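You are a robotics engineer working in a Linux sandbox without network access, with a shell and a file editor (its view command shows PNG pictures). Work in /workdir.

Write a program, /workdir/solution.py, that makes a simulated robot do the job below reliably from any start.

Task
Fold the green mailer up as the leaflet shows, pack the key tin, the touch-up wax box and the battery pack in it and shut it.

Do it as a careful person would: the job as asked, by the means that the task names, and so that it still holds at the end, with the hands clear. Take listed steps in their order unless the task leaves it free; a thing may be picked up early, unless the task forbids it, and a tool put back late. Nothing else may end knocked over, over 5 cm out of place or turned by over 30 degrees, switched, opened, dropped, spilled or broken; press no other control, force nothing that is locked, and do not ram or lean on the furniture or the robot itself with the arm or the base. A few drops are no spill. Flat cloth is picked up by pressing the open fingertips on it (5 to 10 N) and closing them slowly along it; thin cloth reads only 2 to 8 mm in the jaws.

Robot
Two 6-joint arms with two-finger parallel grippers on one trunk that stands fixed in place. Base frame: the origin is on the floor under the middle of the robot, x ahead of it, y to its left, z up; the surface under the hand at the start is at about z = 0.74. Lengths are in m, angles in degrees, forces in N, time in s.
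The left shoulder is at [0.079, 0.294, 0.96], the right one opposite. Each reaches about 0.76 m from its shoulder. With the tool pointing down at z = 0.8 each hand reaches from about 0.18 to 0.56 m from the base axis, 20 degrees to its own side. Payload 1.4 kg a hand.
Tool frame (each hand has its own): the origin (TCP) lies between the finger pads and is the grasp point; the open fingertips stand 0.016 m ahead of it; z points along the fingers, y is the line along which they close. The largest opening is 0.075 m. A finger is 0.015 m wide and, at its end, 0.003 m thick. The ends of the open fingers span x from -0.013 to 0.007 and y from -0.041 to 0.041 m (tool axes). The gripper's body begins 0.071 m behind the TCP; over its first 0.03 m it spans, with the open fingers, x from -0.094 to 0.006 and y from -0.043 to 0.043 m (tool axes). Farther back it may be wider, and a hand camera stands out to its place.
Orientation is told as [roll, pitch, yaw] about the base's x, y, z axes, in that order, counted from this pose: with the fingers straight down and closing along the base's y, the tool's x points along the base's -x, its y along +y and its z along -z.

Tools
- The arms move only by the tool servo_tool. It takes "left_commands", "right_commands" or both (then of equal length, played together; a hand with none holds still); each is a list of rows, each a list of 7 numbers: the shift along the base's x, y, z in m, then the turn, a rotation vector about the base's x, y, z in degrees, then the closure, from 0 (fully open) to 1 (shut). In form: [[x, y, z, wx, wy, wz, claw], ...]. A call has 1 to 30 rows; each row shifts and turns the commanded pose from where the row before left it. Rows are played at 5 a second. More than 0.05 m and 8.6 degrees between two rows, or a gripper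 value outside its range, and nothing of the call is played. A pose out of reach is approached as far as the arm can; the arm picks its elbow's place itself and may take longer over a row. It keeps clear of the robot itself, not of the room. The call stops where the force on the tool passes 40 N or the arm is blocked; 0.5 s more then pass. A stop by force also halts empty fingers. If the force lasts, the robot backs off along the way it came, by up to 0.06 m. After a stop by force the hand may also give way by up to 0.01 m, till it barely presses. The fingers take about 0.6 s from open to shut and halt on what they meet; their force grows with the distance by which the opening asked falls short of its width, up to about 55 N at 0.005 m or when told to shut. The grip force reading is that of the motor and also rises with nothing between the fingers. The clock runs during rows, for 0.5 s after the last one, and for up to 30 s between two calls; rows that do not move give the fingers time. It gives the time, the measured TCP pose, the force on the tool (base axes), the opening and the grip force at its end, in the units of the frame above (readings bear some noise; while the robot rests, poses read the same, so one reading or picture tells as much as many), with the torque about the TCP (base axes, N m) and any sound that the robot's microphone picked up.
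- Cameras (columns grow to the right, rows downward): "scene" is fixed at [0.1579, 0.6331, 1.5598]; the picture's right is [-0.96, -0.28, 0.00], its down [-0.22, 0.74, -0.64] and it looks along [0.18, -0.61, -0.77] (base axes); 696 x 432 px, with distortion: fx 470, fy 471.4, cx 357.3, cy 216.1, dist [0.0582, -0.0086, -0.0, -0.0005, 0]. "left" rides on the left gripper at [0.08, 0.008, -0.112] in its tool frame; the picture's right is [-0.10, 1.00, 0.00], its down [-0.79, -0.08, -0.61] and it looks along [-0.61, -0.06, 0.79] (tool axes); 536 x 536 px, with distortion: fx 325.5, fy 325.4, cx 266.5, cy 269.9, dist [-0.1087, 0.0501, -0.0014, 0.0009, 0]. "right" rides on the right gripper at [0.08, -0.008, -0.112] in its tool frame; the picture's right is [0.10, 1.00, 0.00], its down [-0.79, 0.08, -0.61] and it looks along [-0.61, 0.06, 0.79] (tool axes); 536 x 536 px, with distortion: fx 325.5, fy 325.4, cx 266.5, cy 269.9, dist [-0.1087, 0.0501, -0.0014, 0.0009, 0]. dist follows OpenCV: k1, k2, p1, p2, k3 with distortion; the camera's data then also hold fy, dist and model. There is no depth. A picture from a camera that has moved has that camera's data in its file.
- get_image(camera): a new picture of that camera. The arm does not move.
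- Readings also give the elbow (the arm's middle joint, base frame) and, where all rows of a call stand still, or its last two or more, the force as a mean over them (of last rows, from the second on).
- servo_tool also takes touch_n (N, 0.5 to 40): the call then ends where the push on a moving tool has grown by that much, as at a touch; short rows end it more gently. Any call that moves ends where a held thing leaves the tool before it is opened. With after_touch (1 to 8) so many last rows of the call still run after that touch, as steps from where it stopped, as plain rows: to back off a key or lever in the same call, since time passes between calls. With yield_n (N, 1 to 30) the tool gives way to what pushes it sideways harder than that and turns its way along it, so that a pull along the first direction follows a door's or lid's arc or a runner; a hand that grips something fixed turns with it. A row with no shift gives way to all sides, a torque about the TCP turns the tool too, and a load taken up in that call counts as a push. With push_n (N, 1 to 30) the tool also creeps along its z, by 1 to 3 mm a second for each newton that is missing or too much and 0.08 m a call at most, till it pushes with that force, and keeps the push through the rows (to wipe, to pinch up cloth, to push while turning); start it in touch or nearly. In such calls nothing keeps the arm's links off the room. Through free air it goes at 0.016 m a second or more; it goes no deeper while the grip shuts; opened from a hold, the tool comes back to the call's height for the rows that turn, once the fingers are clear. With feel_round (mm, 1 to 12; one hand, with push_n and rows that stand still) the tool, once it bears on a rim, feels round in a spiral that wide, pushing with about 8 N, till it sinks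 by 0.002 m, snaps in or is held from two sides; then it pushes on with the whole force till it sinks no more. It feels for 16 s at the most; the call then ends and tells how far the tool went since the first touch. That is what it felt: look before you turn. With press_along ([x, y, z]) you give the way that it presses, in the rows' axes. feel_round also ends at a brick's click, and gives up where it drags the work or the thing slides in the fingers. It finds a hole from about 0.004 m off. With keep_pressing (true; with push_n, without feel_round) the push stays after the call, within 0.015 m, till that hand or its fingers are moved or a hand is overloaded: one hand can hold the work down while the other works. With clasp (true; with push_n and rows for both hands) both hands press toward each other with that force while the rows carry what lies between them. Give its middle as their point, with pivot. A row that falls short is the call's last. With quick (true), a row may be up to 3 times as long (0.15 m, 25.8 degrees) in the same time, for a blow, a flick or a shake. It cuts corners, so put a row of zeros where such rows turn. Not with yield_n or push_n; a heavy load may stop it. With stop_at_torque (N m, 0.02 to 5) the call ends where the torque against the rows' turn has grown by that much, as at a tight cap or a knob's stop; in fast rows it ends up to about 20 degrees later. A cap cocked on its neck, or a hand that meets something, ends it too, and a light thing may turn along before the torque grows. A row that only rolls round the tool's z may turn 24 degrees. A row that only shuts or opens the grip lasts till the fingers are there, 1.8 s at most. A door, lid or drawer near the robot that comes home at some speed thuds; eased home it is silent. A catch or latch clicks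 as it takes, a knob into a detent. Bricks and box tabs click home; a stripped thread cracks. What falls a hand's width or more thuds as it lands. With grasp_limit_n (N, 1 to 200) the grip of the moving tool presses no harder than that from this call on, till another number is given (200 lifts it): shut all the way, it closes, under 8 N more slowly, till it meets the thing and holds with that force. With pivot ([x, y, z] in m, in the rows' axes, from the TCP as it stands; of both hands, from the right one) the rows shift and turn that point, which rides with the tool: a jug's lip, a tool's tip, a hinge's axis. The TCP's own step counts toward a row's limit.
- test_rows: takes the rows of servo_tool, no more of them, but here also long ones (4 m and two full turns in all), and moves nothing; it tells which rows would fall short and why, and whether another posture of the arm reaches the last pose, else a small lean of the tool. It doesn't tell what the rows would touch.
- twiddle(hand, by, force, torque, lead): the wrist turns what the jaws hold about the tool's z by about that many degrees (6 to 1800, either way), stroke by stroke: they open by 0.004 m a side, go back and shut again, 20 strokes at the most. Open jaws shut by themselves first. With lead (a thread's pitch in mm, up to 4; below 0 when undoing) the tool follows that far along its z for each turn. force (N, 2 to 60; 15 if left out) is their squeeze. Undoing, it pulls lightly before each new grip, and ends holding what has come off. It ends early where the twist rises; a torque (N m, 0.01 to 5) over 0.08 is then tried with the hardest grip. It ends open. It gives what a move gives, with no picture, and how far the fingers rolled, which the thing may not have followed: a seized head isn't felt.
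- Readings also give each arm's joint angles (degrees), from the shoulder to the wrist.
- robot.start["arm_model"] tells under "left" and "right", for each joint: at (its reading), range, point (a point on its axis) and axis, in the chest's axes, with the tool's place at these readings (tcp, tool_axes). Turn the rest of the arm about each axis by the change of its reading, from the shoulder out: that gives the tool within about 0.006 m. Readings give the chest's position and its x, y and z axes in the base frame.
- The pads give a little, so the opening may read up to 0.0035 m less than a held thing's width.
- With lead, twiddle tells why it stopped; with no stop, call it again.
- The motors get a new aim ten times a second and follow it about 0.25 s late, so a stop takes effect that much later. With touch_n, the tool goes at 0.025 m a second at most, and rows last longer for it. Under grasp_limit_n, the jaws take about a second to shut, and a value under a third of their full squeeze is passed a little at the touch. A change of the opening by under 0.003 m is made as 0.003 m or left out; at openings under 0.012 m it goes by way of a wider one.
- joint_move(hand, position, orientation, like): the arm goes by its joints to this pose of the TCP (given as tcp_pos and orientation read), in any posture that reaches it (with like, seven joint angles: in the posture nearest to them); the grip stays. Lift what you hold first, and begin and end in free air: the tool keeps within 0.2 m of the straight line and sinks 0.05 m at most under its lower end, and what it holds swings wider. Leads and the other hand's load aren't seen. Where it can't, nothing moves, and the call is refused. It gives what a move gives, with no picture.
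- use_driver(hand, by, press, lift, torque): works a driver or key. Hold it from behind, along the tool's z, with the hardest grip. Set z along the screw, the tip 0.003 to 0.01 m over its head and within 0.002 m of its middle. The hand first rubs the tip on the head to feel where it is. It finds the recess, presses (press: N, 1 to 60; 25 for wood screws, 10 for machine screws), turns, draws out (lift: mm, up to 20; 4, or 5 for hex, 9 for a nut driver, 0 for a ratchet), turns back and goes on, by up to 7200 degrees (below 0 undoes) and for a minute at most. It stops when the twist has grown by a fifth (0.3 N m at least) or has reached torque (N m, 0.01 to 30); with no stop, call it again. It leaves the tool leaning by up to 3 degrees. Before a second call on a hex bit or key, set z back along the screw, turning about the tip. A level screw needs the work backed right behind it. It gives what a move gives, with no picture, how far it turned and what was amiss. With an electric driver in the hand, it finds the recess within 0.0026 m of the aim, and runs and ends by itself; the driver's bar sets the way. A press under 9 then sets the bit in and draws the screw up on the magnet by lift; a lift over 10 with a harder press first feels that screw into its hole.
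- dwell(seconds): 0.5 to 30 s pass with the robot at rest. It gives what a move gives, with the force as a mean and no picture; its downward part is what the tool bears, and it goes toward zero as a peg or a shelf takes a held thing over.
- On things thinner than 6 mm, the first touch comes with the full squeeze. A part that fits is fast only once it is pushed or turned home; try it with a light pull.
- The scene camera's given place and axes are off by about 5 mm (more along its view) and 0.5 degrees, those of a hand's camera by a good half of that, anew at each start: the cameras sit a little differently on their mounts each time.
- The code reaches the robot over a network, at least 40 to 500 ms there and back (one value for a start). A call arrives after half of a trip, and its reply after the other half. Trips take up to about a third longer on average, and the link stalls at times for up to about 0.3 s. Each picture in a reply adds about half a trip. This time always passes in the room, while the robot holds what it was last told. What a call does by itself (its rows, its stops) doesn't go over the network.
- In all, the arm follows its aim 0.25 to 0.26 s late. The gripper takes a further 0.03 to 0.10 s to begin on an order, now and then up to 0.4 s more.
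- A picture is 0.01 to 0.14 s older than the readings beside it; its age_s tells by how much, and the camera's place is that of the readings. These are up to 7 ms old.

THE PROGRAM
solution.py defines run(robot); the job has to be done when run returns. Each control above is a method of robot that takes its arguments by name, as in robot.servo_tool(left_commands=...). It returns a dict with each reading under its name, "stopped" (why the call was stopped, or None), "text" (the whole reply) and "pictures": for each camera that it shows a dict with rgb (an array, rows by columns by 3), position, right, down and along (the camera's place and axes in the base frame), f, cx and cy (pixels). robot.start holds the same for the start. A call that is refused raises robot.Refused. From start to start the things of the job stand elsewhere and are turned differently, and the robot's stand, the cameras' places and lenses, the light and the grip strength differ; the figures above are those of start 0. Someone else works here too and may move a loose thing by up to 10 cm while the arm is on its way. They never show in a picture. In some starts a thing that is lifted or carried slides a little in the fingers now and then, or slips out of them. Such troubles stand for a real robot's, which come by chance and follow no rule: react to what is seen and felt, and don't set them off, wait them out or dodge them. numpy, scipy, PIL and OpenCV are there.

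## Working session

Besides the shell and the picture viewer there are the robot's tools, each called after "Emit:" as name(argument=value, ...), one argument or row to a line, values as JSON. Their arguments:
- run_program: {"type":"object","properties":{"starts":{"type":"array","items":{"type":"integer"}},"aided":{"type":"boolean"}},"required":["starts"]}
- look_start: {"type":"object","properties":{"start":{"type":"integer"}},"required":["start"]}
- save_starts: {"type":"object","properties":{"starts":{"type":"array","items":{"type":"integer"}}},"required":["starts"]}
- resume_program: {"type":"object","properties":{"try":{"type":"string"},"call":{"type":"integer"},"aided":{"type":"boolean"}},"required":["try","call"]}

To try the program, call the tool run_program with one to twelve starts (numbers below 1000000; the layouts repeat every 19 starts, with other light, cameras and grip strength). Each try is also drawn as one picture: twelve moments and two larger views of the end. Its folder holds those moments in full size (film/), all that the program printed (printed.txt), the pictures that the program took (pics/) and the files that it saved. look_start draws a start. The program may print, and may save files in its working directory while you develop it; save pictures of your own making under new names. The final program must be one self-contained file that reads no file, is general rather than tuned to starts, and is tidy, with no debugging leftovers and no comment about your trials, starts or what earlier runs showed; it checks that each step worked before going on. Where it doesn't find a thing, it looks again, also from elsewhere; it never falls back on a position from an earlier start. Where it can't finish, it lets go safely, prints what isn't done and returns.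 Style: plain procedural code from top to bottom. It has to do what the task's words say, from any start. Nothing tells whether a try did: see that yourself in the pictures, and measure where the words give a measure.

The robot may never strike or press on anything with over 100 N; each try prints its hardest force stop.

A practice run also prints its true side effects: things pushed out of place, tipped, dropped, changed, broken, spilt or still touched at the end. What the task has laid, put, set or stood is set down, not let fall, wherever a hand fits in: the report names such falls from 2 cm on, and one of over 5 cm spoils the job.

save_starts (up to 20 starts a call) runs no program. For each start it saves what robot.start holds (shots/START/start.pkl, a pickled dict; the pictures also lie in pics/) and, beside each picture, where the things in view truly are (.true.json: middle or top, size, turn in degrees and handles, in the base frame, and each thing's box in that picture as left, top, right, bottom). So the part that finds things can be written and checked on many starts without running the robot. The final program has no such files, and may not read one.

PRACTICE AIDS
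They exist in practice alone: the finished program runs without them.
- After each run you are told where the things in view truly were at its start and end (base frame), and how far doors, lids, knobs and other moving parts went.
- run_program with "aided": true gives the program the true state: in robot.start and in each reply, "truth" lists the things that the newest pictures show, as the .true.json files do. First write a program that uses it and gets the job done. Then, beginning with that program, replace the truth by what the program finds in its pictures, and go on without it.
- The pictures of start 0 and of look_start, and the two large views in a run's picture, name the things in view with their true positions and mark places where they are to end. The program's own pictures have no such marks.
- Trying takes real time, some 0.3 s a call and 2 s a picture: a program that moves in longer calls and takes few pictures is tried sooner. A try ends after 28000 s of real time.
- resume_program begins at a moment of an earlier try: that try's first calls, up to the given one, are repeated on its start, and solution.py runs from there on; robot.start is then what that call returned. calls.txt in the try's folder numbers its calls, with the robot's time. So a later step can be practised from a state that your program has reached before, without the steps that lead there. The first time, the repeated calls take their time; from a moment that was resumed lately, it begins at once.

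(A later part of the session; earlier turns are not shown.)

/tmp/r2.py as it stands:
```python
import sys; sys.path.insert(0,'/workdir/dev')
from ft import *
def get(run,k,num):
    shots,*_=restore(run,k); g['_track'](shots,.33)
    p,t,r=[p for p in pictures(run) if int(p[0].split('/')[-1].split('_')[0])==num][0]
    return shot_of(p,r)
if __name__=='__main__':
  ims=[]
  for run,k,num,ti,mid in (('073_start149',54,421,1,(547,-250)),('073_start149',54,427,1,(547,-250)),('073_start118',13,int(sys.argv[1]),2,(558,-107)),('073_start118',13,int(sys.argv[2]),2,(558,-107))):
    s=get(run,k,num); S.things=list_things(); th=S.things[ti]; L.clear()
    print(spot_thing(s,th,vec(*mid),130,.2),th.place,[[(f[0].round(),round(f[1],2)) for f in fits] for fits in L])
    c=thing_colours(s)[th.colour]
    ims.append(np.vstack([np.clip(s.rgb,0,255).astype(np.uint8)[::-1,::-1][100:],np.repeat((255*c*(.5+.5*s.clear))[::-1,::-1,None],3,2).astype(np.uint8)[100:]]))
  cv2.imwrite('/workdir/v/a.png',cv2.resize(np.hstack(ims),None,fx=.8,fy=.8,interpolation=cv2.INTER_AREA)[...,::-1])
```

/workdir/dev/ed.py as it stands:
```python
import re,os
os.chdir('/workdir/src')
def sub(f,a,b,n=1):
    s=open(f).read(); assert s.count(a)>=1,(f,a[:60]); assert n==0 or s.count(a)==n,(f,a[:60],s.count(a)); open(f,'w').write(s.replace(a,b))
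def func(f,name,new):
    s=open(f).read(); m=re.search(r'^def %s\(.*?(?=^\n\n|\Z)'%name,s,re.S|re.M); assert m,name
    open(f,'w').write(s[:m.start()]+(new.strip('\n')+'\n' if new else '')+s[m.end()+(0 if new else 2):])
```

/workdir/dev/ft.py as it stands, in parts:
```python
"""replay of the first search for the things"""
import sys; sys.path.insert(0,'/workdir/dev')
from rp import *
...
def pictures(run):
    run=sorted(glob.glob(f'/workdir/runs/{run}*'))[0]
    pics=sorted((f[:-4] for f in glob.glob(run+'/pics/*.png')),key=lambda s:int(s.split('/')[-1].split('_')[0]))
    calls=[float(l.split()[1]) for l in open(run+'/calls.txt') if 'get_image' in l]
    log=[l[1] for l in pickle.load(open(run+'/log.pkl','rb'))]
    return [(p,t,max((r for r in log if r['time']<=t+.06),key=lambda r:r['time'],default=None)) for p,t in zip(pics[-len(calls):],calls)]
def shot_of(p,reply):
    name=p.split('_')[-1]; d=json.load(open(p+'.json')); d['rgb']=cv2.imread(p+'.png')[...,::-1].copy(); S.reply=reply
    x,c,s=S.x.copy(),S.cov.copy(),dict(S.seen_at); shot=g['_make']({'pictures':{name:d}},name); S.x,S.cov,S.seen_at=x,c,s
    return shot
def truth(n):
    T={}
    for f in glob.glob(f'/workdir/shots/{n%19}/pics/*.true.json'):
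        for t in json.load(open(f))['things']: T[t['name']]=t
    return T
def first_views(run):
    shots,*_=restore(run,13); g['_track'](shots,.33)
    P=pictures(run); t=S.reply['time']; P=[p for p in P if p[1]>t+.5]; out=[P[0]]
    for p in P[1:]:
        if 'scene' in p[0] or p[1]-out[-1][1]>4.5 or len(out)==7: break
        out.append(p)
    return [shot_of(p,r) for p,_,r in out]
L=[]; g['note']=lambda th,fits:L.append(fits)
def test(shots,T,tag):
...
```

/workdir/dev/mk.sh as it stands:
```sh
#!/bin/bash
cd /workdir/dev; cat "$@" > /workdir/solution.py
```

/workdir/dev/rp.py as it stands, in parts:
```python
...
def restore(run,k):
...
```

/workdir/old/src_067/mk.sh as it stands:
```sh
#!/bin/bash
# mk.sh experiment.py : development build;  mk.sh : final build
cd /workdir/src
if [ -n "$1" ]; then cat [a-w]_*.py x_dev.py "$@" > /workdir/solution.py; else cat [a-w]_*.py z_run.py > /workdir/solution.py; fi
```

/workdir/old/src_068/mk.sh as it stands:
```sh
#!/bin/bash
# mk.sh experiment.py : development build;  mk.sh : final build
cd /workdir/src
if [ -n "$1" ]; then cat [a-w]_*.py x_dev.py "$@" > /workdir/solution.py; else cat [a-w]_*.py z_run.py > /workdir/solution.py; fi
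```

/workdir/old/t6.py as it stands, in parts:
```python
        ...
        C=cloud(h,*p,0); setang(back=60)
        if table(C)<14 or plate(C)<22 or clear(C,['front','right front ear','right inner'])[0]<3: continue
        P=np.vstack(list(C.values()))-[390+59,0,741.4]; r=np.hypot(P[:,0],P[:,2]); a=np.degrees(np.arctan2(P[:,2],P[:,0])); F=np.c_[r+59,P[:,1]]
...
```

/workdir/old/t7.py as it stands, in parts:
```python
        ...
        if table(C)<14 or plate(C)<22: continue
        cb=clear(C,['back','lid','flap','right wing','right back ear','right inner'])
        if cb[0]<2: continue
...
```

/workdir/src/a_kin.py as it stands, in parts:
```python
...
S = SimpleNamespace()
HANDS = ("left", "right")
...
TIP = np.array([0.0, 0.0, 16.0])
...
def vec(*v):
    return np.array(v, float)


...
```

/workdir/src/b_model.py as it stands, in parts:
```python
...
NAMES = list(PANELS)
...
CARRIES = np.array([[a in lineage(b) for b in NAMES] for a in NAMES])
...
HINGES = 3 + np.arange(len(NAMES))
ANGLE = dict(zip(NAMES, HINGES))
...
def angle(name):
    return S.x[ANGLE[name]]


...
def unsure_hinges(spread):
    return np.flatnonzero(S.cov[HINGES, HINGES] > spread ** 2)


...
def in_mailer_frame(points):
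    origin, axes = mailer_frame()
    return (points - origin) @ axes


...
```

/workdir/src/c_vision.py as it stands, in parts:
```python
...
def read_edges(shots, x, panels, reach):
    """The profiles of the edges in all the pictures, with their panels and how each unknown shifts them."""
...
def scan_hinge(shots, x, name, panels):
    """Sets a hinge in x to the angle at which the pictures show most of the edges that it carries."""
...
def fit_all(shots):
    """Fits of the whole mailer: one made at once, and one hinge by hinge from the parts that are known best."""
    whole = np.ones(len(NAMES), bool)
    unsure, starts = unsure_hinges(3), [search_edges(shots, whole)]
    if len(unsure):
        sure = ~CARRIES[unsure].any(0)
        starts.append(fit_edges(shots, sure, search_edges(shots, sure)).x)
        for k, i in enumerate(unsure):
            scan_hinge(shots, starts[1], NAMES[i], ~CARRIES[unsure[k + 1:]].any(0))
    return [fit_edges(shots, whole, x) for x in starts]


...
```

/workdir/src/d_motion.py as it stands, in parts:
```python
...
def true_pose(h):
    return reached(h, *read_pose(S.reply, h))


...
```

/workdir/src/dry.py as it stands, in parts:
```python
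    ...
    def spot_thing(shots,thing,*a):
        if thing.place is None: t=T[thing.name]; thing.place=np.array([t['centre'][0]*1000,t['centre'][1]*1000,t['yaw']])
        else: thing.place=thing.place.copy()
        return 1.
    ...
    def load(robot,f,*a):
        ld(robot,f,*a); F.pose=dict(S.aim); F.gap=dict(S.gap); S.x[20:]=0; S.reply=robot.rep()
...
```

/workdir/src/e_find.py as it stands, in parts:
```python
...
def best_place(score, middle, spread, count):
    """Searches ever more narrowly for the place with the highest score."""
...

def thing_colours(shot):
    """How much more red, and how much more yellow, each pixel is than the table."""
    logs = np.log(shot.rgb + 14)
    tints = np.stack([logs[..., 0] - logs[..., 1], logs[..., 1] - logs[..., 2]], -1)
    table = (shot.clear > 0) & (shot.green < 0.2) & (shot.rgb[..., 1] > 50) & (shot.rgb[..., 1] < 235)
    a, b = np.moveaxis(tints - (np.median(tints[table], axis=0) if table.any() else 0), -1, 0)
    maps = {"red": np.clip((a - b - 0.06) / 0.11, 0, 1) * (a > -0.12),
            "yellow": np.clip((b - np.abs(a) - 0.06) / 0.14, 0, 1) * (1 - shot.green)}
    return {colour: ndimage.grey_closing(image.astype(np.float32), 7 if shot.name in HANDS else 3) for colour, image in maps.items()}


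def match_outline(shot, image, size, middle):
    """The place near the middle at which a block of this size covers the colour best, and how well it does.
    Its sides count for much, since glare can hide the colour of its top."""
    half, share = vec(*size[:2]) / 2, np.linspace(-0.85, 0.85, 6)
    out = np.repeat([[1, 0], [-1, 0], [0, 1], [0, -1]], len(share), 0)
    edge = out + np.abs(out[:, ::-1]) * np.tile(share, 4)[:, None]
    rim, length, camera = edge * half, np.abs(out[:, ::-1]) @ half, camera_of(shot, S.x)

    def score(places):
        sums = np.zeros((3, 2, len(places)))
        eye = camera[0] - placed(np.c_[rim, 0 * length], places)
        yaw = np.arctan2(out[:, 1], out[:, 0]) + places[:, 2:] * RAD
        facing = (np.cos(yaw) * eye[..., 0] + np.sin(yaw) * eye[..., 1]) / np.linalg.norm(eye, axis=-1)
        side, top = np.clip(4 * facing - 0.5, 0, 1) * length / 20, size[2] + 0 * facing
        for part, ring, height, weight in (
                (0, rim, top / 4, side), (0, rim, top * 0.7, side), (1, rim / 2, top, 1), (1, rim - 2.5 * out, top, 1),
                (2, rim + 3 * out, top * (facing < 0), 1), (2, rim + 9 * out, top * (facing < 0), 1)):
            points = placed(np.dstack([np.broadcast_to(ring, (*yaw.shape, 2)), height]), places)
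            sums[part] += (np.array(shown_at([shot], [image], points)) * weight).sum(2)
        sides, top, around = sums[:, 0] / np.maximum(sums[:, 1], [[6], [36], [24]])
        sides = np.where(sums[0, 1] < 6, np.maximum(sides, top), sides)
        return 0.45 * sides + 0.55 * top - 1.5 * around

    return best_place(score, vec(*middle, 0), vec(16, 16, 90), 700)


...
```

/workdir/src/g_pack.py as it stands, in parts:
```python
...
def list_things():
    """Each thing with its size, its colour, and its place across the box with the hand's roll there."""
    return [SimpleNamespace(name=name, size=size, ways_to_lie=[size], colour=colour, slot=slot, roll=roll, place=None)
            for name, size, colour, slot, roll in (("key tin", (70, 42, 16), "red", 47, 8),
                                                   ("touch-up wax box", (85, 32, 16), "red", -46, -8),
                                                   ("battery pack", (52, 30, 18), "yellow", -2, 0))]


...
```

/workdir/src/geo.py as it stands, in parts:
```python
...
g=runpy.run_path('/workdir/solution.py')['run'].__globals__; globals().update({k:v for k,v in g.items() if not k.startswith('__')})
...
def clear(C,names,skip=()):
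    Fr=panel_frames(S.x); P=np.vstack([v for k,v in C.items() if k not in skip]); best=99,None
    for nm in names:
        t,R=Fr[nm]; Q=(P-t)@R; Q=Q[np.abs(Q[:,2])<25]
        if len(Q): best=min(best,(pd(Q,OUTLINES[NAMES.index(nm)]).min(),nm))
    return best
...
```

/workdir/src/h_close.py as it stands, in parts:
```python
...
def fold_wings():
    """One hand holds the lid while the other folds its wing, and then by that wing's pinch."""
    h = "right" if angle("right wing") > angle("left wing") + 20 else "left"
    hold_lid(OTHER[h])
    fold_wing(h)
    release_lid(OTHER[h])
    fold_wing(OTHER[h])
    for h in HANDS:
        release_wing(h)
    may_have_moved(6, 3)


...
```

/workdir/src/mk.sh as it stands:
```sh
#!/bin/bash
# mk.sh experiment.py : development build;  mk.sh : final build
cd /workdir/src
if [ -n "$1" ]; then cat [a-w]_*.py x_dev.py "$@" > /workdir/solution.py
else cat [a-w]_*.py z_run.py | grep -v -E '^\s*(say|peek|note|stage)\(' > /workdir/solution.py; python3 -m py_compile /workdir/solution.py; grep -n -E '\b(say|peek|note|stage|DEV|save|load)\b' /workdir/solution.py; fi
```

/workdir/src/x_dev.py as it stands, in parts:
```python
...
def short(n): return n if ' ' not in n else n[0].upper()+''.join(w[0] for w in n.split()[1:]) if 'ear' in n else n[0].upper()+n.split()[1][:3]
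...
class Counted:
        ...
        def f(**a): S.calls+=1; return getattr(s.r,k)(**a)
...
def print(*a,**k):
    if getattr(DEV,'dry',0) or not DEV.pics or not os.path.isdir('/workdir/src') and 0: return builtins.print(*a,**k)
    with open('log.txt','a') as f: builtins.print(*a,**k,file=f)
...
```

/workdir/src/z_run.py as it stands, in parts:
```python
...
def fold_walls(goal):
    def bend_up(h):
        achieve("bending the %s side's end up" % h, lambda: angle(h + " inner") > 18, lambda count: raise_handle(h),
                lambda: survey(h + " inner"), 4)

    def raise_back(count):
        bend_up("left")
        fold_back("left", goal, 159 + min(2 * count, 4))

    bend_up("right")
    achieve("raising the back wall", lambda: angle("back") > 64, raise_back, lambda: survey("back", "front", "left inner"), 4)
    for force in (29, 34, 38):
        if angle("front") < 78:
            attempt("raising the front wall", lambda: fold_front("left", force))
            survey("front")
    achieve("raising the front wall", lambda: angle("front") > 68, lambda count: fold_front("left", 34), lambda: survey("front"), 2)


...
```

View /workdir/v/a.png

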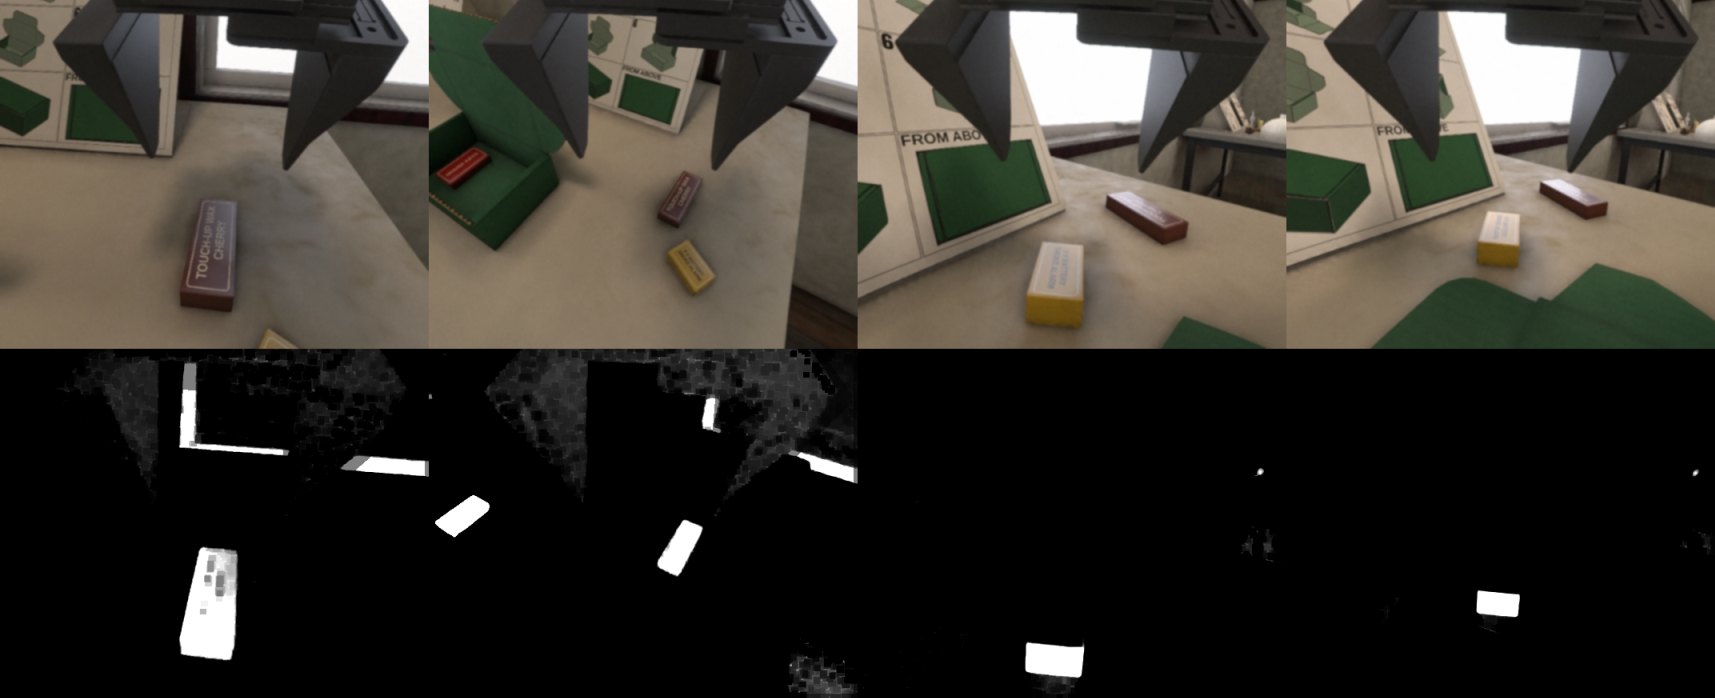

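```bash
cd /workdir; cat > /tmp/r3.py <<'E'
exec(open('/tmp/r2.py').read().split("if __name__")[0])
import time
s=get('073_start149',54,421); 
for dx in (-6,-3,0,2,4):
  for dy in (-4,-2,0,1):
    S.things=list_things(); th=S.things[1]; L.clear(); t=time.time()
    r=spot_thing(s,th,vec(548+dx,-249+dy),130,.45)
    print(round(r,2),[[round(f[1],2) for f in fits] for fits in L],end=' | ')
print(time.time()-t)
d=pickle.load(open(glob.glob('runs/073_start149/c360.pkl')[0],'rb')); print(d['things'])
E
python3 /tmp/r3.py 2>&1 | sed 's/array//g; s/np.float64//g' | cut -c1-1200
```

```text
0.94 [[(0.59), (0.94)]] | 0.93 [[(0.59), (0.93)]] | 0 [[(0.59), (0.48)]] | 0.94 [[(0.59), (0.94)]] | 0.93 [[(0.59), (0.93)]] | 0.94 [[(0.59), (0.94)]] | 0.94 [[(0.58), (0.94)]] | 0.93 [[(0.59), (0.93)]] | 0.94 [[(0.59), (0.94)]] | 0.94 [[(0.59), (0.94)]] | 0.94 [[(0.59), (0.94)]] | 0.94 [[(0.59), (0.94)]] | 0.93 [[(0.59), (0.93)]] | 0.94 [[(0.59), (0.94)]] | 0.94 [[(0.58), (0.94)]] | 0.93 [[(0.59), (0.93)]] | 0.94 [[(0.59), (0.94)]] | 0.93 [[(0.59), (0.93)]] | 0 [[(0.59), (0.48)]] | 0.94 [[(0.59), (0.94)]] | 0.10598087310791016
[namespace(name='key tin', size=(70, 42, 16), ways_to_lie=[(70, 42, 16)], colour='red', slot=47, roll=8, place=([435.81,  65.8 ,   3.82])), namespace(name='touch-up wax box', size=(85, 32, 16), ways_to_lie=[(85, 32, 16)], colour='red', slot=-46, roll=-8, place=([ 590.47, -284.69,   83.18])), namespace(name='battery pack', size=(52, 30, 18), ways_to_lie=[(52, 30, 18)], colour='yellow', slot=-2, roll=0, place=([ 460.48, -301.09,   63.6 ]))]
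```

```bash
cd /workdir; cp -r src old/src_073; python3 - <<'E'
import sys; sys.path.insert(0,'/workdir/dev')
from ed import *
func('e_find.py','thing_colours','''def thing_colours(shot):
    """How much more red, and how much more yellow, each pixel is than the table, and how much it looks like glare."""
    logs = np.log(shot.rgb + 14)
    tints = np.stack([logs[..., 0] - logs[..., 1], logs[..., 1] - logs[..., 2], logs[..., 1]], -1)
    table = (shot.clear > 0) & (shot.green < 0.2) & (shot.rgb[..., 1] > 50) & (shot.rgb[..., 1] < 235)
    a, b, light = np.moveaxis(tints - (np.median(tints[table], axis=0) if table.any() else 0), -1, 0)
    maps = {"red": np.clip((a - b - 0.06) / 0.11, 0, 1) * (a > -0.12),
            "yellow": np.clip((b - np.abs(a) - 0.06) / 0.14, 0, 1) * (1 - shot.green)}
    return {colour: ndimage.grey_closing(image.astype(np.float32), 7 if shot.name in HANDS else 3) for colour, image in maps.items()}
''') if 0 else None
sub('e_find.py','return best_place(score, vec(*middle, 0), vec(16, 16, 90), 700)','return best_place(score, vec(*middle, 0), vec(28, 28, 90), 3000)')
sub('e_find.py','return 0.45 * sides + 0.55 * top - 1.5 * around','return W[0] * sides + (1 - W[0]) * top - 1.5 * around')
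E
cat src/geo.py; cat > dev/cl.py <<'E'
"""close looks of runs: collects them once, then scores variants"""
import sys,os; sys.path.insert(0,'/workdir/dev')
from ft import *
from multiprocessing import Pool
g['W']=[.45]
def collect(run):
    out=[]; d=sorted(glob.glob(f'/workdir/runs/{run}*'))[0]
    O=[(pickle.load(open(f,'rb'))[3]['time'],int(f[-7:-4])) for f in sorted(glob.glob(d+'/o*.pkl'))]
    for p,t,r in pictures(run):
        h=p.split('_')[-1]
        if h=='scene' or r is None or t<45 or r[h+'_finger_gap']<.07 or r[h+'_tcp_pos'][2]>.88 or any(abs(t-a)<.3 for a,_ in O): continue
        k=min(O,key=lambda o:abs(o[0]-t)-3*(o[0]>t))[1]
        x0,c0,seen=pickle.load(open(f'{d}/o{k:03d}.pkl','rb'))[:3]; S.x,S.cov,S.seen_at=x0,c0,seen
        s=shot_of(p,r); P,R=true_pose(h); mid=P+R@TIP
        if np.abs(in_mailer_frame(mid)[1])<110 and t>300: inbox=1
        else: inbox=0
        res=[]
        for ti in range(3):
            row=[]
            for w in WS:
                g['W'][0]=w; S.things=list_things(); th=S.things[ti]; L.clear()
                row.append((spot_thing(s,th,mid,130,.3),th.place))
            if any(a for a,_ in row): res.append((ti,row))
        out.append((run,p.split('/')[-1],t,inbox,mid,res))
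    return out
WS=(.45,.62)
if __name__=='__main__':
    runs=[os.path.basename(r) for a in sys.argv[1:] for r in sorted(glob.glob(f'/workdir/runs/{a}*'))]
    A=sum(Pool(4).map(collect,runs),[]); pickle.dump(A,open('/tmp/cl.pkl','wb')); print(len(A))
    for run,p,t,inbox,mid,res in A:
        for ti,row in res:
            near=[r for r in row if r[0] and np.linalg.norm(r[1][:2]-mid[:2])<70]
            if near and (min(a for a,_ in row)<.75 or np.linalg.norm(row[0][1][:2]-row[1][1][:2])>5):
                print(run[-3:],p[:6],'box'*inbox,'kwb'[ti],' | '.join(f'{a:.2f} {np.round(b-[*mid[:2],0]).astype(int)}' if a else '-' for a,b in row))
E
nproc; time python3 dev/cl.py 068 073 2>&1 | tail -70
```

```text
import runpy,numpy as np,textwrap,re
from scipy.spatial import cKDTree
g=runpy.run_path('/workdir/solution.py')['run'].__globals__; globals().update({k:v for k,v in g.items() if not k.startswith('__')})
_s=open('/workdir/src/dry.py').read(); exec(textwrap.dedent(_s[_s.index('    def bx('):_s.index('    def where')]))
begin_estimate(); S.x[:3]=390,0,0
def setang(**k):
    for n,v in k.items(): S.x[ANGLE[n.replace('_',' ')]]=v
def clear(C,names,skip=()):
    Fr=panel_frames(S.x); P=np.vstack([v for k,v in C.items() if k not in skip]); best=99,None
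    for nm in names:
        t,R=Fr[nm]; Q=(P-t)@R; Q=Q[np.abs(Q[:,2])<25]
        if len(Q): best=min(best,(pd(Q,OUTLINES[NAMES.index(nm)]).min(),nm))
    return best
def plate(C):
    P=np.vstack(list(C.values())); return np.hypot(np.maximum(P[:,0]-165,0),np.maximum(np.maximum(P[:,2]-845,800-P[:,2]),0)).min()
def table(C): return min(v[:,2].min() for k,v in C.items() if k not in('f+','f-'))-740
import builtins; print=builtins.print; g['DEV'].pics=False
2
223
115 412_ri  b 0.66 [-35 -53   4] | 0.66 [-35 -53   4]
115 419_ri  b 0.49 [-32 -35  67] | 0.49 [-32 -35  67]
115 423_ri  b 0.68 [-13 -44   0] | 0.68 [-13 -44   0]
115 429_ri  b 0.59 [ -1 -62  27] | 0.59 [ -1 -62  27]
115 440_ri  b 0.61 [-20 -62  25] | 0.61 [-20 -62  25]
115 442_ri  b 0.64 [-24 -63  26] | 0.64 [-24 -63  26]
115 479_ri box w 0.61 [ 52 -47   0] | 0.61 [ 52 -47   0]
120 394_ri box w 0.51 [59 -3  6] | 0.51 [59 -3  6]
122 458_ri box w 0.47 [ 52 -11   4] | 0.47 [ 52 -11   4]
122 489_ri box w 0.63 [ 56 -40   3] | 0.63 [ 56 -40   3]
125 402_ri box w 0.63 [60 -6  5] | 0.63 [60 -6  5]
126 442_ri box w 0.52 [65 -8 -1] | 0.52 [65 -8 -1]
129 377_ri box w 0.39 [63 -3  7] | 0.39 [63 -3  7]
131 468_ri box w 0.47 [65 -9 -3] | 0.47 [65 -9 -3]
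118 068_ri  b 0.57 [-28  44 -54] | 0.57 [-28  44 -54]
118 071_ri  b 0.54 [ 26 -35 -49] | 0.54 [ 26 -35 -49]
118 073_ri  b 0.58 [-29  40 -51] | 0.58 [-29  40 -51]
118 075_ri  b 0.54 [ 28 -36 -53] | 0.54 [ 28 -36 -53]
118 077_ri  b 0.58 [-26  34 -50] | 0.58 [-26  34 -50]
118 080_ri  b 0.54 [ 27 -35 -52] | 0.54 [ 27 -35 -52]
118 091_ri  b 0.48 [-28  42 -46] | 0.48 [-28  42 -46]
118 093_ri  b 0.54 [ 32 -36 -53] | 0.54 [ 32 -36 -53]
118 095_ri  b 0.57 [-28  38 -52] | 0.57 [-28  38 -52]
118 097_ri  b 0.54 [ 29 -36 -49] | 0.54 [ 29 -36 -49]
118 100_ri  b 0.59 [-26  39 -51] | 0.59 [-26  39 -51]
118 102_ri  b 0.54 [ 28 -38 -52] | 0.54 [ 28 -38 -52]
118 112_ri  b 0.56 [-27  44 -52] | 0.56 [-27  44 -52]
118 114_ri  b 0.54 [ 25 -37 -52] | 0.54 [ 25 -37 -52]
118 116_ri  b 0.59 [-25  38 -52] | 0.59 [-25  38 -52]
118 118_ri  b 0.54 [ 26 -36 -54] | 0.54 [ 26 -36 -54]
118 120_ri  b 0.57 [-28  40 -53] | 0.57 [-28  40 -53]
118 137_ri  b 0.55 [  2   5 -55] | 0.55 [  2   5 -55]
118 146_ri  b 0.54 [  0   6 -53] | 0.54 [  0   6 -53]
118 155_ri  b 0.57 [-2  0 -1] | 0.57 [-2  0 -1]
118 516_ri  b 0.52 [-1 12 16] | 0.52 [-1 12 16]
121 419_ri box w 0.59 [ 62 -10   4] | 0.59 [ 62 -10   4]
124 435_ri box w 0.41 [62 -6  8] | 0.41 [62 -6  8]
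132 427_ri box w 0.35 [ 55 -10   3] | 0.35 [ 55 -10   3]
133 065_ri  w 0.56 [-27   0  -2] | 0.56 [-27   0  -2]
133 431_ri  k 0.60 [-6 -1  1] | 0.60 [-6 -1  1]
133 447_ri box b 0.37 [ 43 -12  -3] | 0.37 [ 43 -12  -3]
133 451_ri  b 0.53 [-45 -13  77] | 0.53 [-45 -13  77]
136 059_ri  k 0.60 [-1  3 -2] | 0.60 [-1  3 -2]
136 450_ri  k 0.60 [ -6 -10  -1] | 0.60 [ -6 -10  -1]
136 465_ri box w 0.52 [59 -5  4] | 0.52 [59 -5  4]
138 431_ri  b 0.64 [  1   3 -49] | 0.64 [  1   3 -49]
142 427_ri box w 0.51 [ 59 -12   0] | 0.51 [ 59 -12   0]
147 472_ri box k 0.68 [38 48 95] | 0.68 [38 48 95]
149 430_ri  k 0.57 [ 0 -3 -9] | 0.57 [ 0 -3 -9]
real	1m24.725s
user	2m33.911s
sys	0m3.633s
```

```bash
cd /workdir; src/mk.sh z_run.py; sed -i 's/Pool(4)/Pool(2)/; s/WS=(.45,.62)/WS=(.45,.6)/' dev/cl.py; time python3 dev/cl.py 068 073 2>&1 | awk '!(/^118/ && n++>5)' | tail -60
```

```text
223
115 412_ri  b 0.66 [-35 -53   5] | 0.74 [-17 -52   2]
115 419_ri  b 0.49 [-32 -35  67] | 0.60 [-33 -35  60]
115 423_ri  b 0.68 [-13 -44   2] | 0.77 [-13 -44   1]
115 429_ri  b 0.59 [ -1 -61  26] | 0.69 [  0 -61  25]
115 440_ri  b 0.61 [-21 -62  26] | 0.70 [-20 -63  26]
115 442_ri  b 0.63 [-24 -63  25] | 0.71 [-23 -63  25]
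115 479_ri box w 0.61 [ 52 -47   0] | 0.67 [ 52 -47  -1]
120 394_ri box w 0.51 [59 -3  6] | 0.56 [59 -3  7]
122 458_ri box w 0.47 [ 52 -11   4] | 0.54 [ 52 -11   4]
122 489_ri box w 0.63 [ 56 -40   3] | 0.70 [ 56 -41   3]
125 402_ri box w 0.63 [59 -8 -2] | 0.72 [60 -8 -1]
126 442_ri box w 0.52 [65 -9 -2] | 0.57 [64 -9 -1]
129 377_ri box w 0.39 [62 -5 -1] | 0.44 [62 -5  4]
131 468_ri box w 0.46 [64 -6  8] | 0.53 [65 -9 -1]
116 062_ri  w 0.75 [  2  -9 -22] | 0.82 [  1  -9 -23]
118 068_ri  b 0.56 [-30  43 -53] | 0.66 [ -1   8 -53]
118 071_ri  b 0.54 [ 26 -35 -51] | 0.66 [ 26 -35 -52]
118 073_ri  b 0.58 [-29  40 -50] | 0.65 [ -1   4 -55]
118 075_ri  b 0.54 [ 28 -36 -53] | 0.66 [ 28 -37 -52]
118 077_ri  b 0.58 [-26  34 -52] | 0.65 [  1  -3 -53]
118 080_ri  b 0.54 [ 26 -35 -55] | 0.66 [ 27 -35 -54]
121 419_ri box w 0.58 [62 -9  6] | 0.65 [63 -9  5]
124 435_ri box w 0.41 [62 -5  9] | 0.46 [62 -6  8]
132 427_ri box w 0.36 [ 55 -10   4] | 0.39 [ 56 -11   2]
133 447_ri box b 0.38 [ 43 -13  -3] | 0.41 [ 43 -12  -4]
133 451_ri  b 0.54 [-30  -3  -5] | 0.66 [-30  -2  -5]
136 465_ri box w 0.52 [59 -5  3] | 0.59 [ 60 -10  -3]
138 431_ri  b 0.64 [  1   3 -50] | 0.74 [  1   3 -50]
142 427_ri box w 0.51 [ 59 -11   1] | 0.56 [ 59 -11   0]
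real	2m20.157s
user	4m8.951s
sys	0m4.128s
```

```bash
cd /workdir; cat > /tmp/r4.py <<'E'
import sys,os; sys.path.insert(0,'/workdir/dev')
from ft import *
from multiprocessing import Pool
import io,contextlib
g['W']=[.6]
def f(run):
    out=io.StringIO()
    with contextlib.redirect_stdout(out):
        S.things=list_things(); shots=first_views(run); T=truth(int(run.split('start')[1]))
        for k in range(1,min(len(shots),3)+1,2):
            test([SimpleNamespace(**{**vars(s),'clear':s.clear*(s.green<.9)}) for s in shots[max(k-2,0):k]],T,f'{run[-3:]} {k}')
    return out.getvalue()
runs=[os.path.basename(r) for r in sorted(glob.glob('/workdir/runs/073*'))]+['068_start'+n for n in ('115','120','122','125','126','129','131')]
print(''.join(Pool(2).map(f,runs)))
E
time python3 /tmp/r4.py
```

```text
116 1 | miss r0.23                | miss                      | miss                     
116 3 | miss                      | 0.90 e20, -2 r0.64        | miss                     
118 1 | miss                      | 0.92 e 6,  0 r0.57        | 0.67 e 8,  2             
118 3 | 1.00 e13,  0 r0.69        | 0.92 e 4,  1 r0.64        | 1.00 e 1,  1             
121 1 | miss                      | 0.90 e10, -1 r0.63 x0.56  | 0.73 e12,  4             
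121 3 | 1.00 e 7, -0 r0.59        | 0.95 e10,  0 r0.58 x0.46  | miss                     
124 1 | miss                      | 0.86 e 5,  1 r0.59        | 0.88 e10,  0             
124 3 | 1.00 e 7,  1 r0.68        | 1.00 e 8,  1 r0.66        | 1.00 e 8, -0             
132 1 | miss                      | miss                      | miss                     
132 3 | 1.00 e15,  2 r0.73        | 0.96 e20,  3 r0.63 x0.76  | 1.00 e13, -1             
133 1 | 0.99 e11,  4 r0.83        | miss                      | 0.63 e 9,  3             
133 3 | 1.00 e11,  4 r0.80 x0.31  | 0.97 e13,  2 r0.63 x0.43  | miss                     
136 1 | 0.99 e15, -1 r0.65        | 0.79 e15, -1 r0.57        | 0.84 e13, -2             
136 3 | 1.00 e13, -1 r0.67        | 0.94 e14, -4 r0.66 x0.32  | 1.00 e17, -1             
138 1 | 0.99 e 3,  1 r0.61        | 0.89 e 5, -3 r0.61        | 0.78 e 4, -7             
138 3 | 0.98 e10, -0 r0.69        | miss                      | 0.94 e 7, -1             
142 1 | 0.99 e 2,  1 r0.67        | 0.92 e 2, -2 r0.60        | 0.95 e 2, -1             
146 1 | 0.97 e16,  0 r0.62        | 0.89 e14,  1 r0.67        | miss                     
146 3 | 1.00 e21,  1 r0.72        | 0.90 e12,  2 r0.55 x0.64  | 1.00 e10, -0             
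147 1 | 0.99 e 6, -1 r0.64        | 0.85 e 8, -4 r0.60        | 0.94 e 3,  1             
147 3 | 0.99 e 3, -1 r0.70        | 0.94 e14,  2 r0.76        | 1.00 e11, -0             
149 1 | miss                      | 0.90 e11,  1 r0.61        | 0.96 e10,  4             
149 3 | 1.00 e15,  0 r0.68        | 0.98 e11,  1 r0.63        | 0.96 e 9,  2             
115 1 | 0.95 e15,  1 r0.61        | 0.92 e11, -1 r0.54        | 0.99 e 9,  0 x0.44       
120 1 | 0.97 e21, -1 r0.63        | 0.84 e20,  1 r0.79        | miss                     
120 3 | 0.86 e17,  1 r0.78 x0.48  | 0.88 e12,  1 r0.60        | 1.00 e13, -1             
122 1 | miss                      | 0.94 e12,  1 r0.61        | 0.92 e12, -1             
122 3 | 1.00 e10,  0 r0.75        | 0.98 e16, -0 r0.89 x0.37  | 0.99 e14, -0             
125 1 | 0.99 e 6, -0 r0.62        | 0.93 e 9,  0 r0.63        | 0.96 e 8,  3             
126 1 | 0.93 e13, -3 r0.60        | 0.89 e14, -2 r0.63        | 0.96 e11,  1             
129 1 | 0.94 e 8,  0 r0.64        | 0.98 e 5, -0 r0.77        | miss                     
129 3 | 0.99 e11, -1 r0.74        | 0.97 e19, -4 r0.75        | 1.00 e 6, -3             
131 1 | miss                      | miss                      | miss                     
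131 3 | 0.99 e 5, -1 r0.69        | 0.93 e10,  1 r0.65        | miss                     

real	0m31.004s
user	0m57.417s
sys	0m0.989s
```

```bash
cd /workdir; python3 - <<'E'
import sys; sys.path.insert(0,'/workdir/dev')
from ed import *
sub('e_find.py','return W[0] * sides + (1 - W[0]) * top - 1.5 * around','return 0.6 * sides + 0.4 * top - 1.5 * around')
sub('c_vision.py','''        for k, i in enumerate(unsure):
            scan_hinge(shots, starts[1], NAMES[i], ~CARRIES[unsure[k + 1:]].any(0))
''','''        for i in unsure:
            rivals = unsure_hinges(max(3, np.sqrt(S.cov[HINGES[i], HINGES[i]]) / 4))
            scan_hinge(shots, starts[1], NAMES[i], ~CARRIES[rivals[rivals > i]].any(0))
''')
E
src/mk.sh z_run.py; cat > dev/sv.py <<'E'
"""replays the surveys with unsure hinges"""
import sys,os,re; sys.path.insert(0,'/workdir/dev')
from rp import *
from multiprocessing import Pool
def f(a):
    run,k,old=a
    shots,unsure,T,m=restore(run,k); q=g['_track'](shots,.45)
    bad=' '.join(f'{short(n)}={angle(n):.0f}/{v:.0f}' for n,v in T.items() if abs(angle(n)-v)>7 and not ('top' in n or 'inner' in n) or n in unsure and abs(angle(n)-v)>5)
    new=f'{S.found.sum():.0f}/{S.shown.sum():.0f}'
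    return run,k,old,new,S.found.sum()/S.shown.sum(),bad,unsure
jobs=[]
for a in sys.argv[1:]:
    for r in sorted(glob.glob(f'/workdir/runs/{a}*')):
        for l in open(r+'/log.txt'):
            mm=re.match(r' #(\d+) lrlr t\d+ (\d+/\d+)',l)
            if mm: jobs.append((os.path.basename(r),int(mm[1]),mm[2]))
A=Pool(2).map(f,jobs); print(len(A),np.percentile([a[4] for a in A],[0,5,25,50]))
for run,k,old,new,sh,bad,un in A:
    if bad or sh<.68 or abs(int(old.split('/')[0])-int(new.split('/')[0]))>25: print(run,k,old,new,bad,[short(u) for u in un])
E
time python3 dev/sv.py 073
```

```text
158 [0.5  0.65 0.75 0.79]
073_start116 50 655/875 664/843 Lfe=-1/78 ['Lfe', 'Lbe']
073_start116 72 511/785 511/785 lid=75/90 ['lid', 'flap']
073_start116 74 450/601 489/709 lid=85/92 ['lid']
073_start118 43 873/1130 873/1130 Rbe=122/71 ['Rfe', 'Rbe']
073_start118 56 640/853 637/851 Lfe=-1/86 ['Lfe', 'Lbe']
073_start118 80 616/836 616/836 lid=81/91 ['lid', 'flap']
073_start118 82 536/748 536/748 lid=81/92 ['lid']
073_start121 73 514/757 514/757 flap=85/96 lid=92/82 ['lid', 'flap']
073_start121 75 512/800 508/801 Lfe=82/90 ['lid']
073_start121 77 450/756 450/756 Lwin=102/110 ['lid']
073_start121 79 475/708 475/708 lid=85/92 ['lid']
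073_start124 50 586/747 589/743 Lfe=-1/88 ['Lfe', 'Lbe']
073_start124 74 530/766 530/766 lid=81/91 ['lid', 'flap']
073_start124 76 515/799 468/690  ['lid']
073_start132 69 589/867 589/867  ['flap']
073_start132 76 525/763 525/763 lid=80/91 ['lid', 'flap']
073_start132 78 456/626 456/626 lid=122/92 ['lid']
073_start133 51 639/795 629/790 Lfe=-0/82 ['Lfe', 'Lbe']
073_start133 54 465/571 439/550  ['Lout']
073_start133 77 509/703 507/695 lid=85/92 ['lid']
073_start136 42 761/998 761/998 Lbe=20/70 ['Lfe', 'Lbe']
073_start136 78 470/615 470/615 lid=122/92 ['lid']
073_start138 38 914/1179 914/1179 Rbe=119/72 ['Rfe', 'Rbe']
073_start138 42 809/1091 809/1091 Lbe=104/71 ['Lfe', 'Lbe']
073_start138 71 471/593 471/593 lid=122/91 ['lid', 'flap']
073_start138 73 452/654 452/654 lid=86/92 ['lid']
073_start142 56 631/827 635/826 Lfe=0/88 ['Lfe', 'Lbe']
073_start142 82 491/691 500/690 lid=85/92 ['lid']
073_start146 32 548/1015 1009/1159  ['front', 'back', 'Linn']
073_start146 35 484/971 483/968 Rbe=-14/0 Lbe=-11/0 back=76/-0 ['front']
073_start146 38 545/956 545/956 Rbe=-14/0 Lbe=-8/0 back=76/-0 ['front']
073_start146 41 559/950 559/950 Rbe=-13/0 Lbe=-7/0 back=76/0 ['front']
073_start146 44 494/951 489/948 Rbe=-14/0 back=76/0 ['front']
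073_start146 47 509/946 509/946 Rbe=-13/0 ['front']
073_start147 38 806/1148 806/1148 Rbe=114/72 ['Rfe', 'Rbe']
073_start147 42 830/1094 830/1094 Rbe=115/72 ['Lfe', 'Lbe']
073_start147 73 510/807 510/807 lid=81/91 ['lid', 'flap']
073_start147 75 594/850 576/811 lid=85/92 ['lid']
073_start149 38 852/1137 852/1137 Rbe=121/72 ['Rfe', 'Rbe']
073_start149 42 831/1062 831/1062 Rbe=121/72 ['Lfe', 'Lbe']
073_start149 49 607/742 607/742 Lfe=-0/89 ['Lfe', 'Lbe']
073_start149 71 483/636 483/636 lid=122/92 ['lid', 'flap']
073_start149 73 480/646 480/646 lid=122/92 ['lid']
real	7m11.082s
user	12m25.984s
sys	0m4.151s
```

```bash
cd /workdir; cat > /tmp/r5.py <<'E'
import sys; sys.path.insert(0,'/workdir/dev')
from rp import *
from multiprocessing import Pool
def f(a):
    run,k,n=a
    shots,unsure,T,m=restore('073_start%d'%run,k); e=angle(n); g['_track'](shots,.45); x=S.x.copy(); i=ANGLE[n]; got=x[i]; out=[]
    for v in range(0,126,4):
        x[i]=v; p=read_edges(shots,x,CARRIES[NAMES.index(n)],2)[0].max(1); out.append((p-.35).sum())
    return f'{run} {k} {short(n)} exp{e:.0f} got{got:.0f} true{T[n]:.0f}: '+' '.join(f'{o:.0f}' for o in out)
print('\n'.join(Pool(2).map(f,[(116,50,'left front ear'),(124,50,'left front ear'),(142,56,'left front ear'),(118,43,'right back ear'),(136,42,'left back ear'),(149,38,'right back ear'),(138,42,'left back ear'),(132,78,'lid'),(149,71,'lid'),(116,72,'lid'),(146,32,'back'),(146,35,'front'),(146,24,'right inner'),(146,24,'left inner'),(116,50,'left back ear'),(149,38,'left back ear'),(149,38,'left front ear'),(149,62,'flap'),(149,62,'left wing'),(149,66,'left wing')])))
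E
python3 /tmp/r5.py
```

```text
multiprocessing.pool.RemoteTraceback: 
"""
Traceback (most recent call last):
  File "/tmp/r5.py", line 9, in f
    return f'{run} {k} {short(n)} exp{e:.0f} got{got:.0f} true{T[n]:.0f}: '+' '.join(f'{o:.0f}' for o in out)
                                                               ~^^^
KeyError: 'back'
"""

The above exception was the direct cause of the following exception:

Traceback (most recent call last):
  File "/tmp/r5.py", line 10, in <module>
    print('\n'.join(Pool(2).map(f,[(116,50,'left front ear'),(124,50,'left front ear'),(142,56,'left front ear'),(118,43,'right back ear'),(136,42,'left back ear'),(149,38,'right back ear'),(138,42,'left back ear'),(132,78,'lid'),(149,71,'lid'),(116,72,'lid'),(146,32,'back'),(146,35,'front'),(146,24,'right inner'),(146,24,'left inner'),(116,50,'left back ear'),(149,38,'left back ear'),(149,38,'left front ear'),(149,62,'flap'),(149,62,'left wing'),(149,66,'left wing')])))
                    ~~~~~~~~~~~^^^^^^^^^^^^^^^^^^^^^^^^^^^^^^^^^^^^^^^^^^^^^^^^^^^^^^^^^^^^^^^^^^^^^^^^^^^^^^^^^^^^^^^^^^^^^^^^^^^^^^^^^^^^^^^^^^^^^^^^^^^^^^^^^^^^^^^^^^^^^^^^^^^^^^^^^^^^^^^^^^^^^^^^^^^^^^^^^^^^^^^^^^^^^^^^^^^^^^^^^^^^^^^^^^^^^^^^^^^^^^^^^^^^^^^^^^^^^^^^^^^^^^^^^^^^^^^^^^^^^^^^^^^^^^^^^^^^^^^^^^^^^^^^^^^^^^^^^^^^^^^^^^^^^^^^^^^^^^^^^^^^^^^^^^^^^^^^^^^^^^^^^^^^^^^^^^^^^^^^^^^^^^^^^^^^^^^^^^^^^^^^^^^^^^^^^^^^^^^^^^^^^^^^^^^^^^^^^^^^^^^^^^^^^^^^^^^^^^^^^^
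KeyError: 'back'
```

```bash
cd /workdir; sed -i 's/T\[n\]:.0f/T.get(n,-99):.0f/' /tmp/r5.py; python3 /tmp/r5.py 2>&1 | cut -c1-200
```

```text
116 50 Lfe exp79 got-1 true78: -0 -6 -8 -8 -8 -8 -8 -10 -10 -10 -10 -7 -7 -6 -4 -3 -2 1 6 12 12 10 5 2 -1 -3 -3 -6 -6 -6 -3 -3
124 50 Lfe exp75 got-1 true88: 2 -6 -8 -8 -8 -8 -8 -9 -9 -9 -9 -7 -7 -7 -7 -6 -5 -3 -2 1 3 10 14 13 8 5 -0 -4 -5 -6 -6 -3
142 56 Lfe exp75 got0 true88: 10 -6 -8 -8 -8 -8 -8 -10 -10 -9 -10 -7 -7 -6 -5 -4 -3 -1 2 5 8 15 16 14 8 4 1 -3 -4 -5 -2 -3
118 43 Rbe exp75 got122 true71: -13 -11 -9 -8 -8 -8 -8 -9 -12 -12 -13 -13 -12 -11 -10 -6 -0 8 7 7 3 -6 -11 4 7 7 8 8 8 8 8 12
136 42 Lbe exp75 got20 true70: -15 -14 -10 -9 -9 -10 -10 -11 -12 -13 -14 -14 -13 -12 -11 -9 -3 7 7 7 7 -4 -10 4 5 8 8 8 9 9 8 13
149 38 Rbe exp75 got121 true72: -14 -11 -9 -9 -9 -9 -9 -10 -13 -13 -13 -13 -12 -11 -10 -7 -4 7 8 7 3 -7 -10 5 7 8 8 9 8 8 9 12
138 42 Lbe exp75 got104 true71: -15 -12 -10 -10 -9 -10 -10 -11 -14 -14 -14 -14 -13 -13 -12 -10 -6 6 7 7 7 -2 -9 6 6 8 8 8 9 8 7 12
132 78 lid exp90 got122 true92: -89 -88 -128 -128 -114 -83 -110 -103 -84 -28 -60 -70 -32 -33 -10 47 17 35 110 126 134 44 1 100 98 98 98 98 98 98 98 98
149 71 lid exp86 got122 true92: -115 -138 -128 -129 -125 -117 -114 -105 -85 -39 -56 -69 -38 -32 -22 23 23 16 56 84 96 49 7 97 96 96 96 96 96 96 96 96
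116 72 lid exp86 got75 true90: -135 -132 -132 -127 -122 -113 -92 -68 -12 -55 -75 -38 -31 -19 44 14 53 107 126 131 140 49 -2 97 97 97 97 97 97 97 97 97
146 32 back exp80 got-1 true-99: 333 10 -93 -123 -131 -133 -126 -119 -138 -137 -130 -114 -113 -133 -128 -114 -104 -85 -73 -71 -65 -64 -75 -82 -81 -85 -81 -86 -78 -45 -42 -70
146 35 front exp80 got2 true-0: 155 152 78 44 -10 -46 -64 -72 -81 -90 -94 -88 -67 -45 -46 -47 -57 -75 -76 -74 -79 -54 -80 -141 -140 -138 -132 -124 -110 -100 -91 -86
146 24 Rinn exp31 got28 true26: -10 -6 -0 8 25 57 85 91 75 47 22 7 -3 -10 -14 -17 -19 -9 -10 -7 -6 -14 -23 -35 -48 -46 -46 -49 -48 -47 -45 -44
146 24 Linn exp-0 got-0 true0: 90 83 39 25 16 10 6 -1 -13 -19 -26 -26 -27 -27 -28 -29 -31 -31 -32 -32 -22 -6 -6 -6 3 -7 -32 -42 -45 -42 -38 -32
116 50 Lbe exp75 got85 true86: -16 -16 -15 -14 -13 -12 -12 -11 -9 -8 -8 -8 -7 -6 -6 -4 -1 -1 -2 -1 5 15 15 15 8 2 2 2 1 0 3 3
149 38 Lbe exp-10 got-10 true-99: 24 19 15 12 2 -2 -5 -7 -9 -10 -11 -11 -11 -12 -12 -13 -13 -1 -1 -1 1 -7 -10 -19 -19 -18 -18 -18 -16 -17 -16 -14
149 38 Lfe exp-24 got-23 true-23: -3 -1 -3 -3 -2 -7 -9 -9 -9 -9 -8 0 1 1 -0 0 -1 -2 -2 -2 -2 -2 -1 -0 -2 -2 -2 -2 -1 -1 1 1
149 62 flap exp58 got61 true60: -25 -25 -24 -23 -19 -9 -8 -17 -18 -17 -15 -9 1 -2 2 32 46 13 0 12 12 3 -11 -2 -32 -32 -28 -25 -25 -25 -26 -24
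149 62 Lwin exp0 got0 true0: 18 17 17 10 -0 -6 -10 -12 -13 -15 -16 -16 -16 -14 -12 -7 -7 -7 -7 -7 -21 -22 -22 -31 -31 -30 -30 -27 -24 -22 -21 -20
149 66 Lwin exp100 got103 true103: -12 -12 -11 -11 -11 -11 -9 -8 -8 -8 -10 -9 -7 -4 -0 -0 1 1 1 1 1 -7 -10 8 11 44 44 25 12 11 12 10
```

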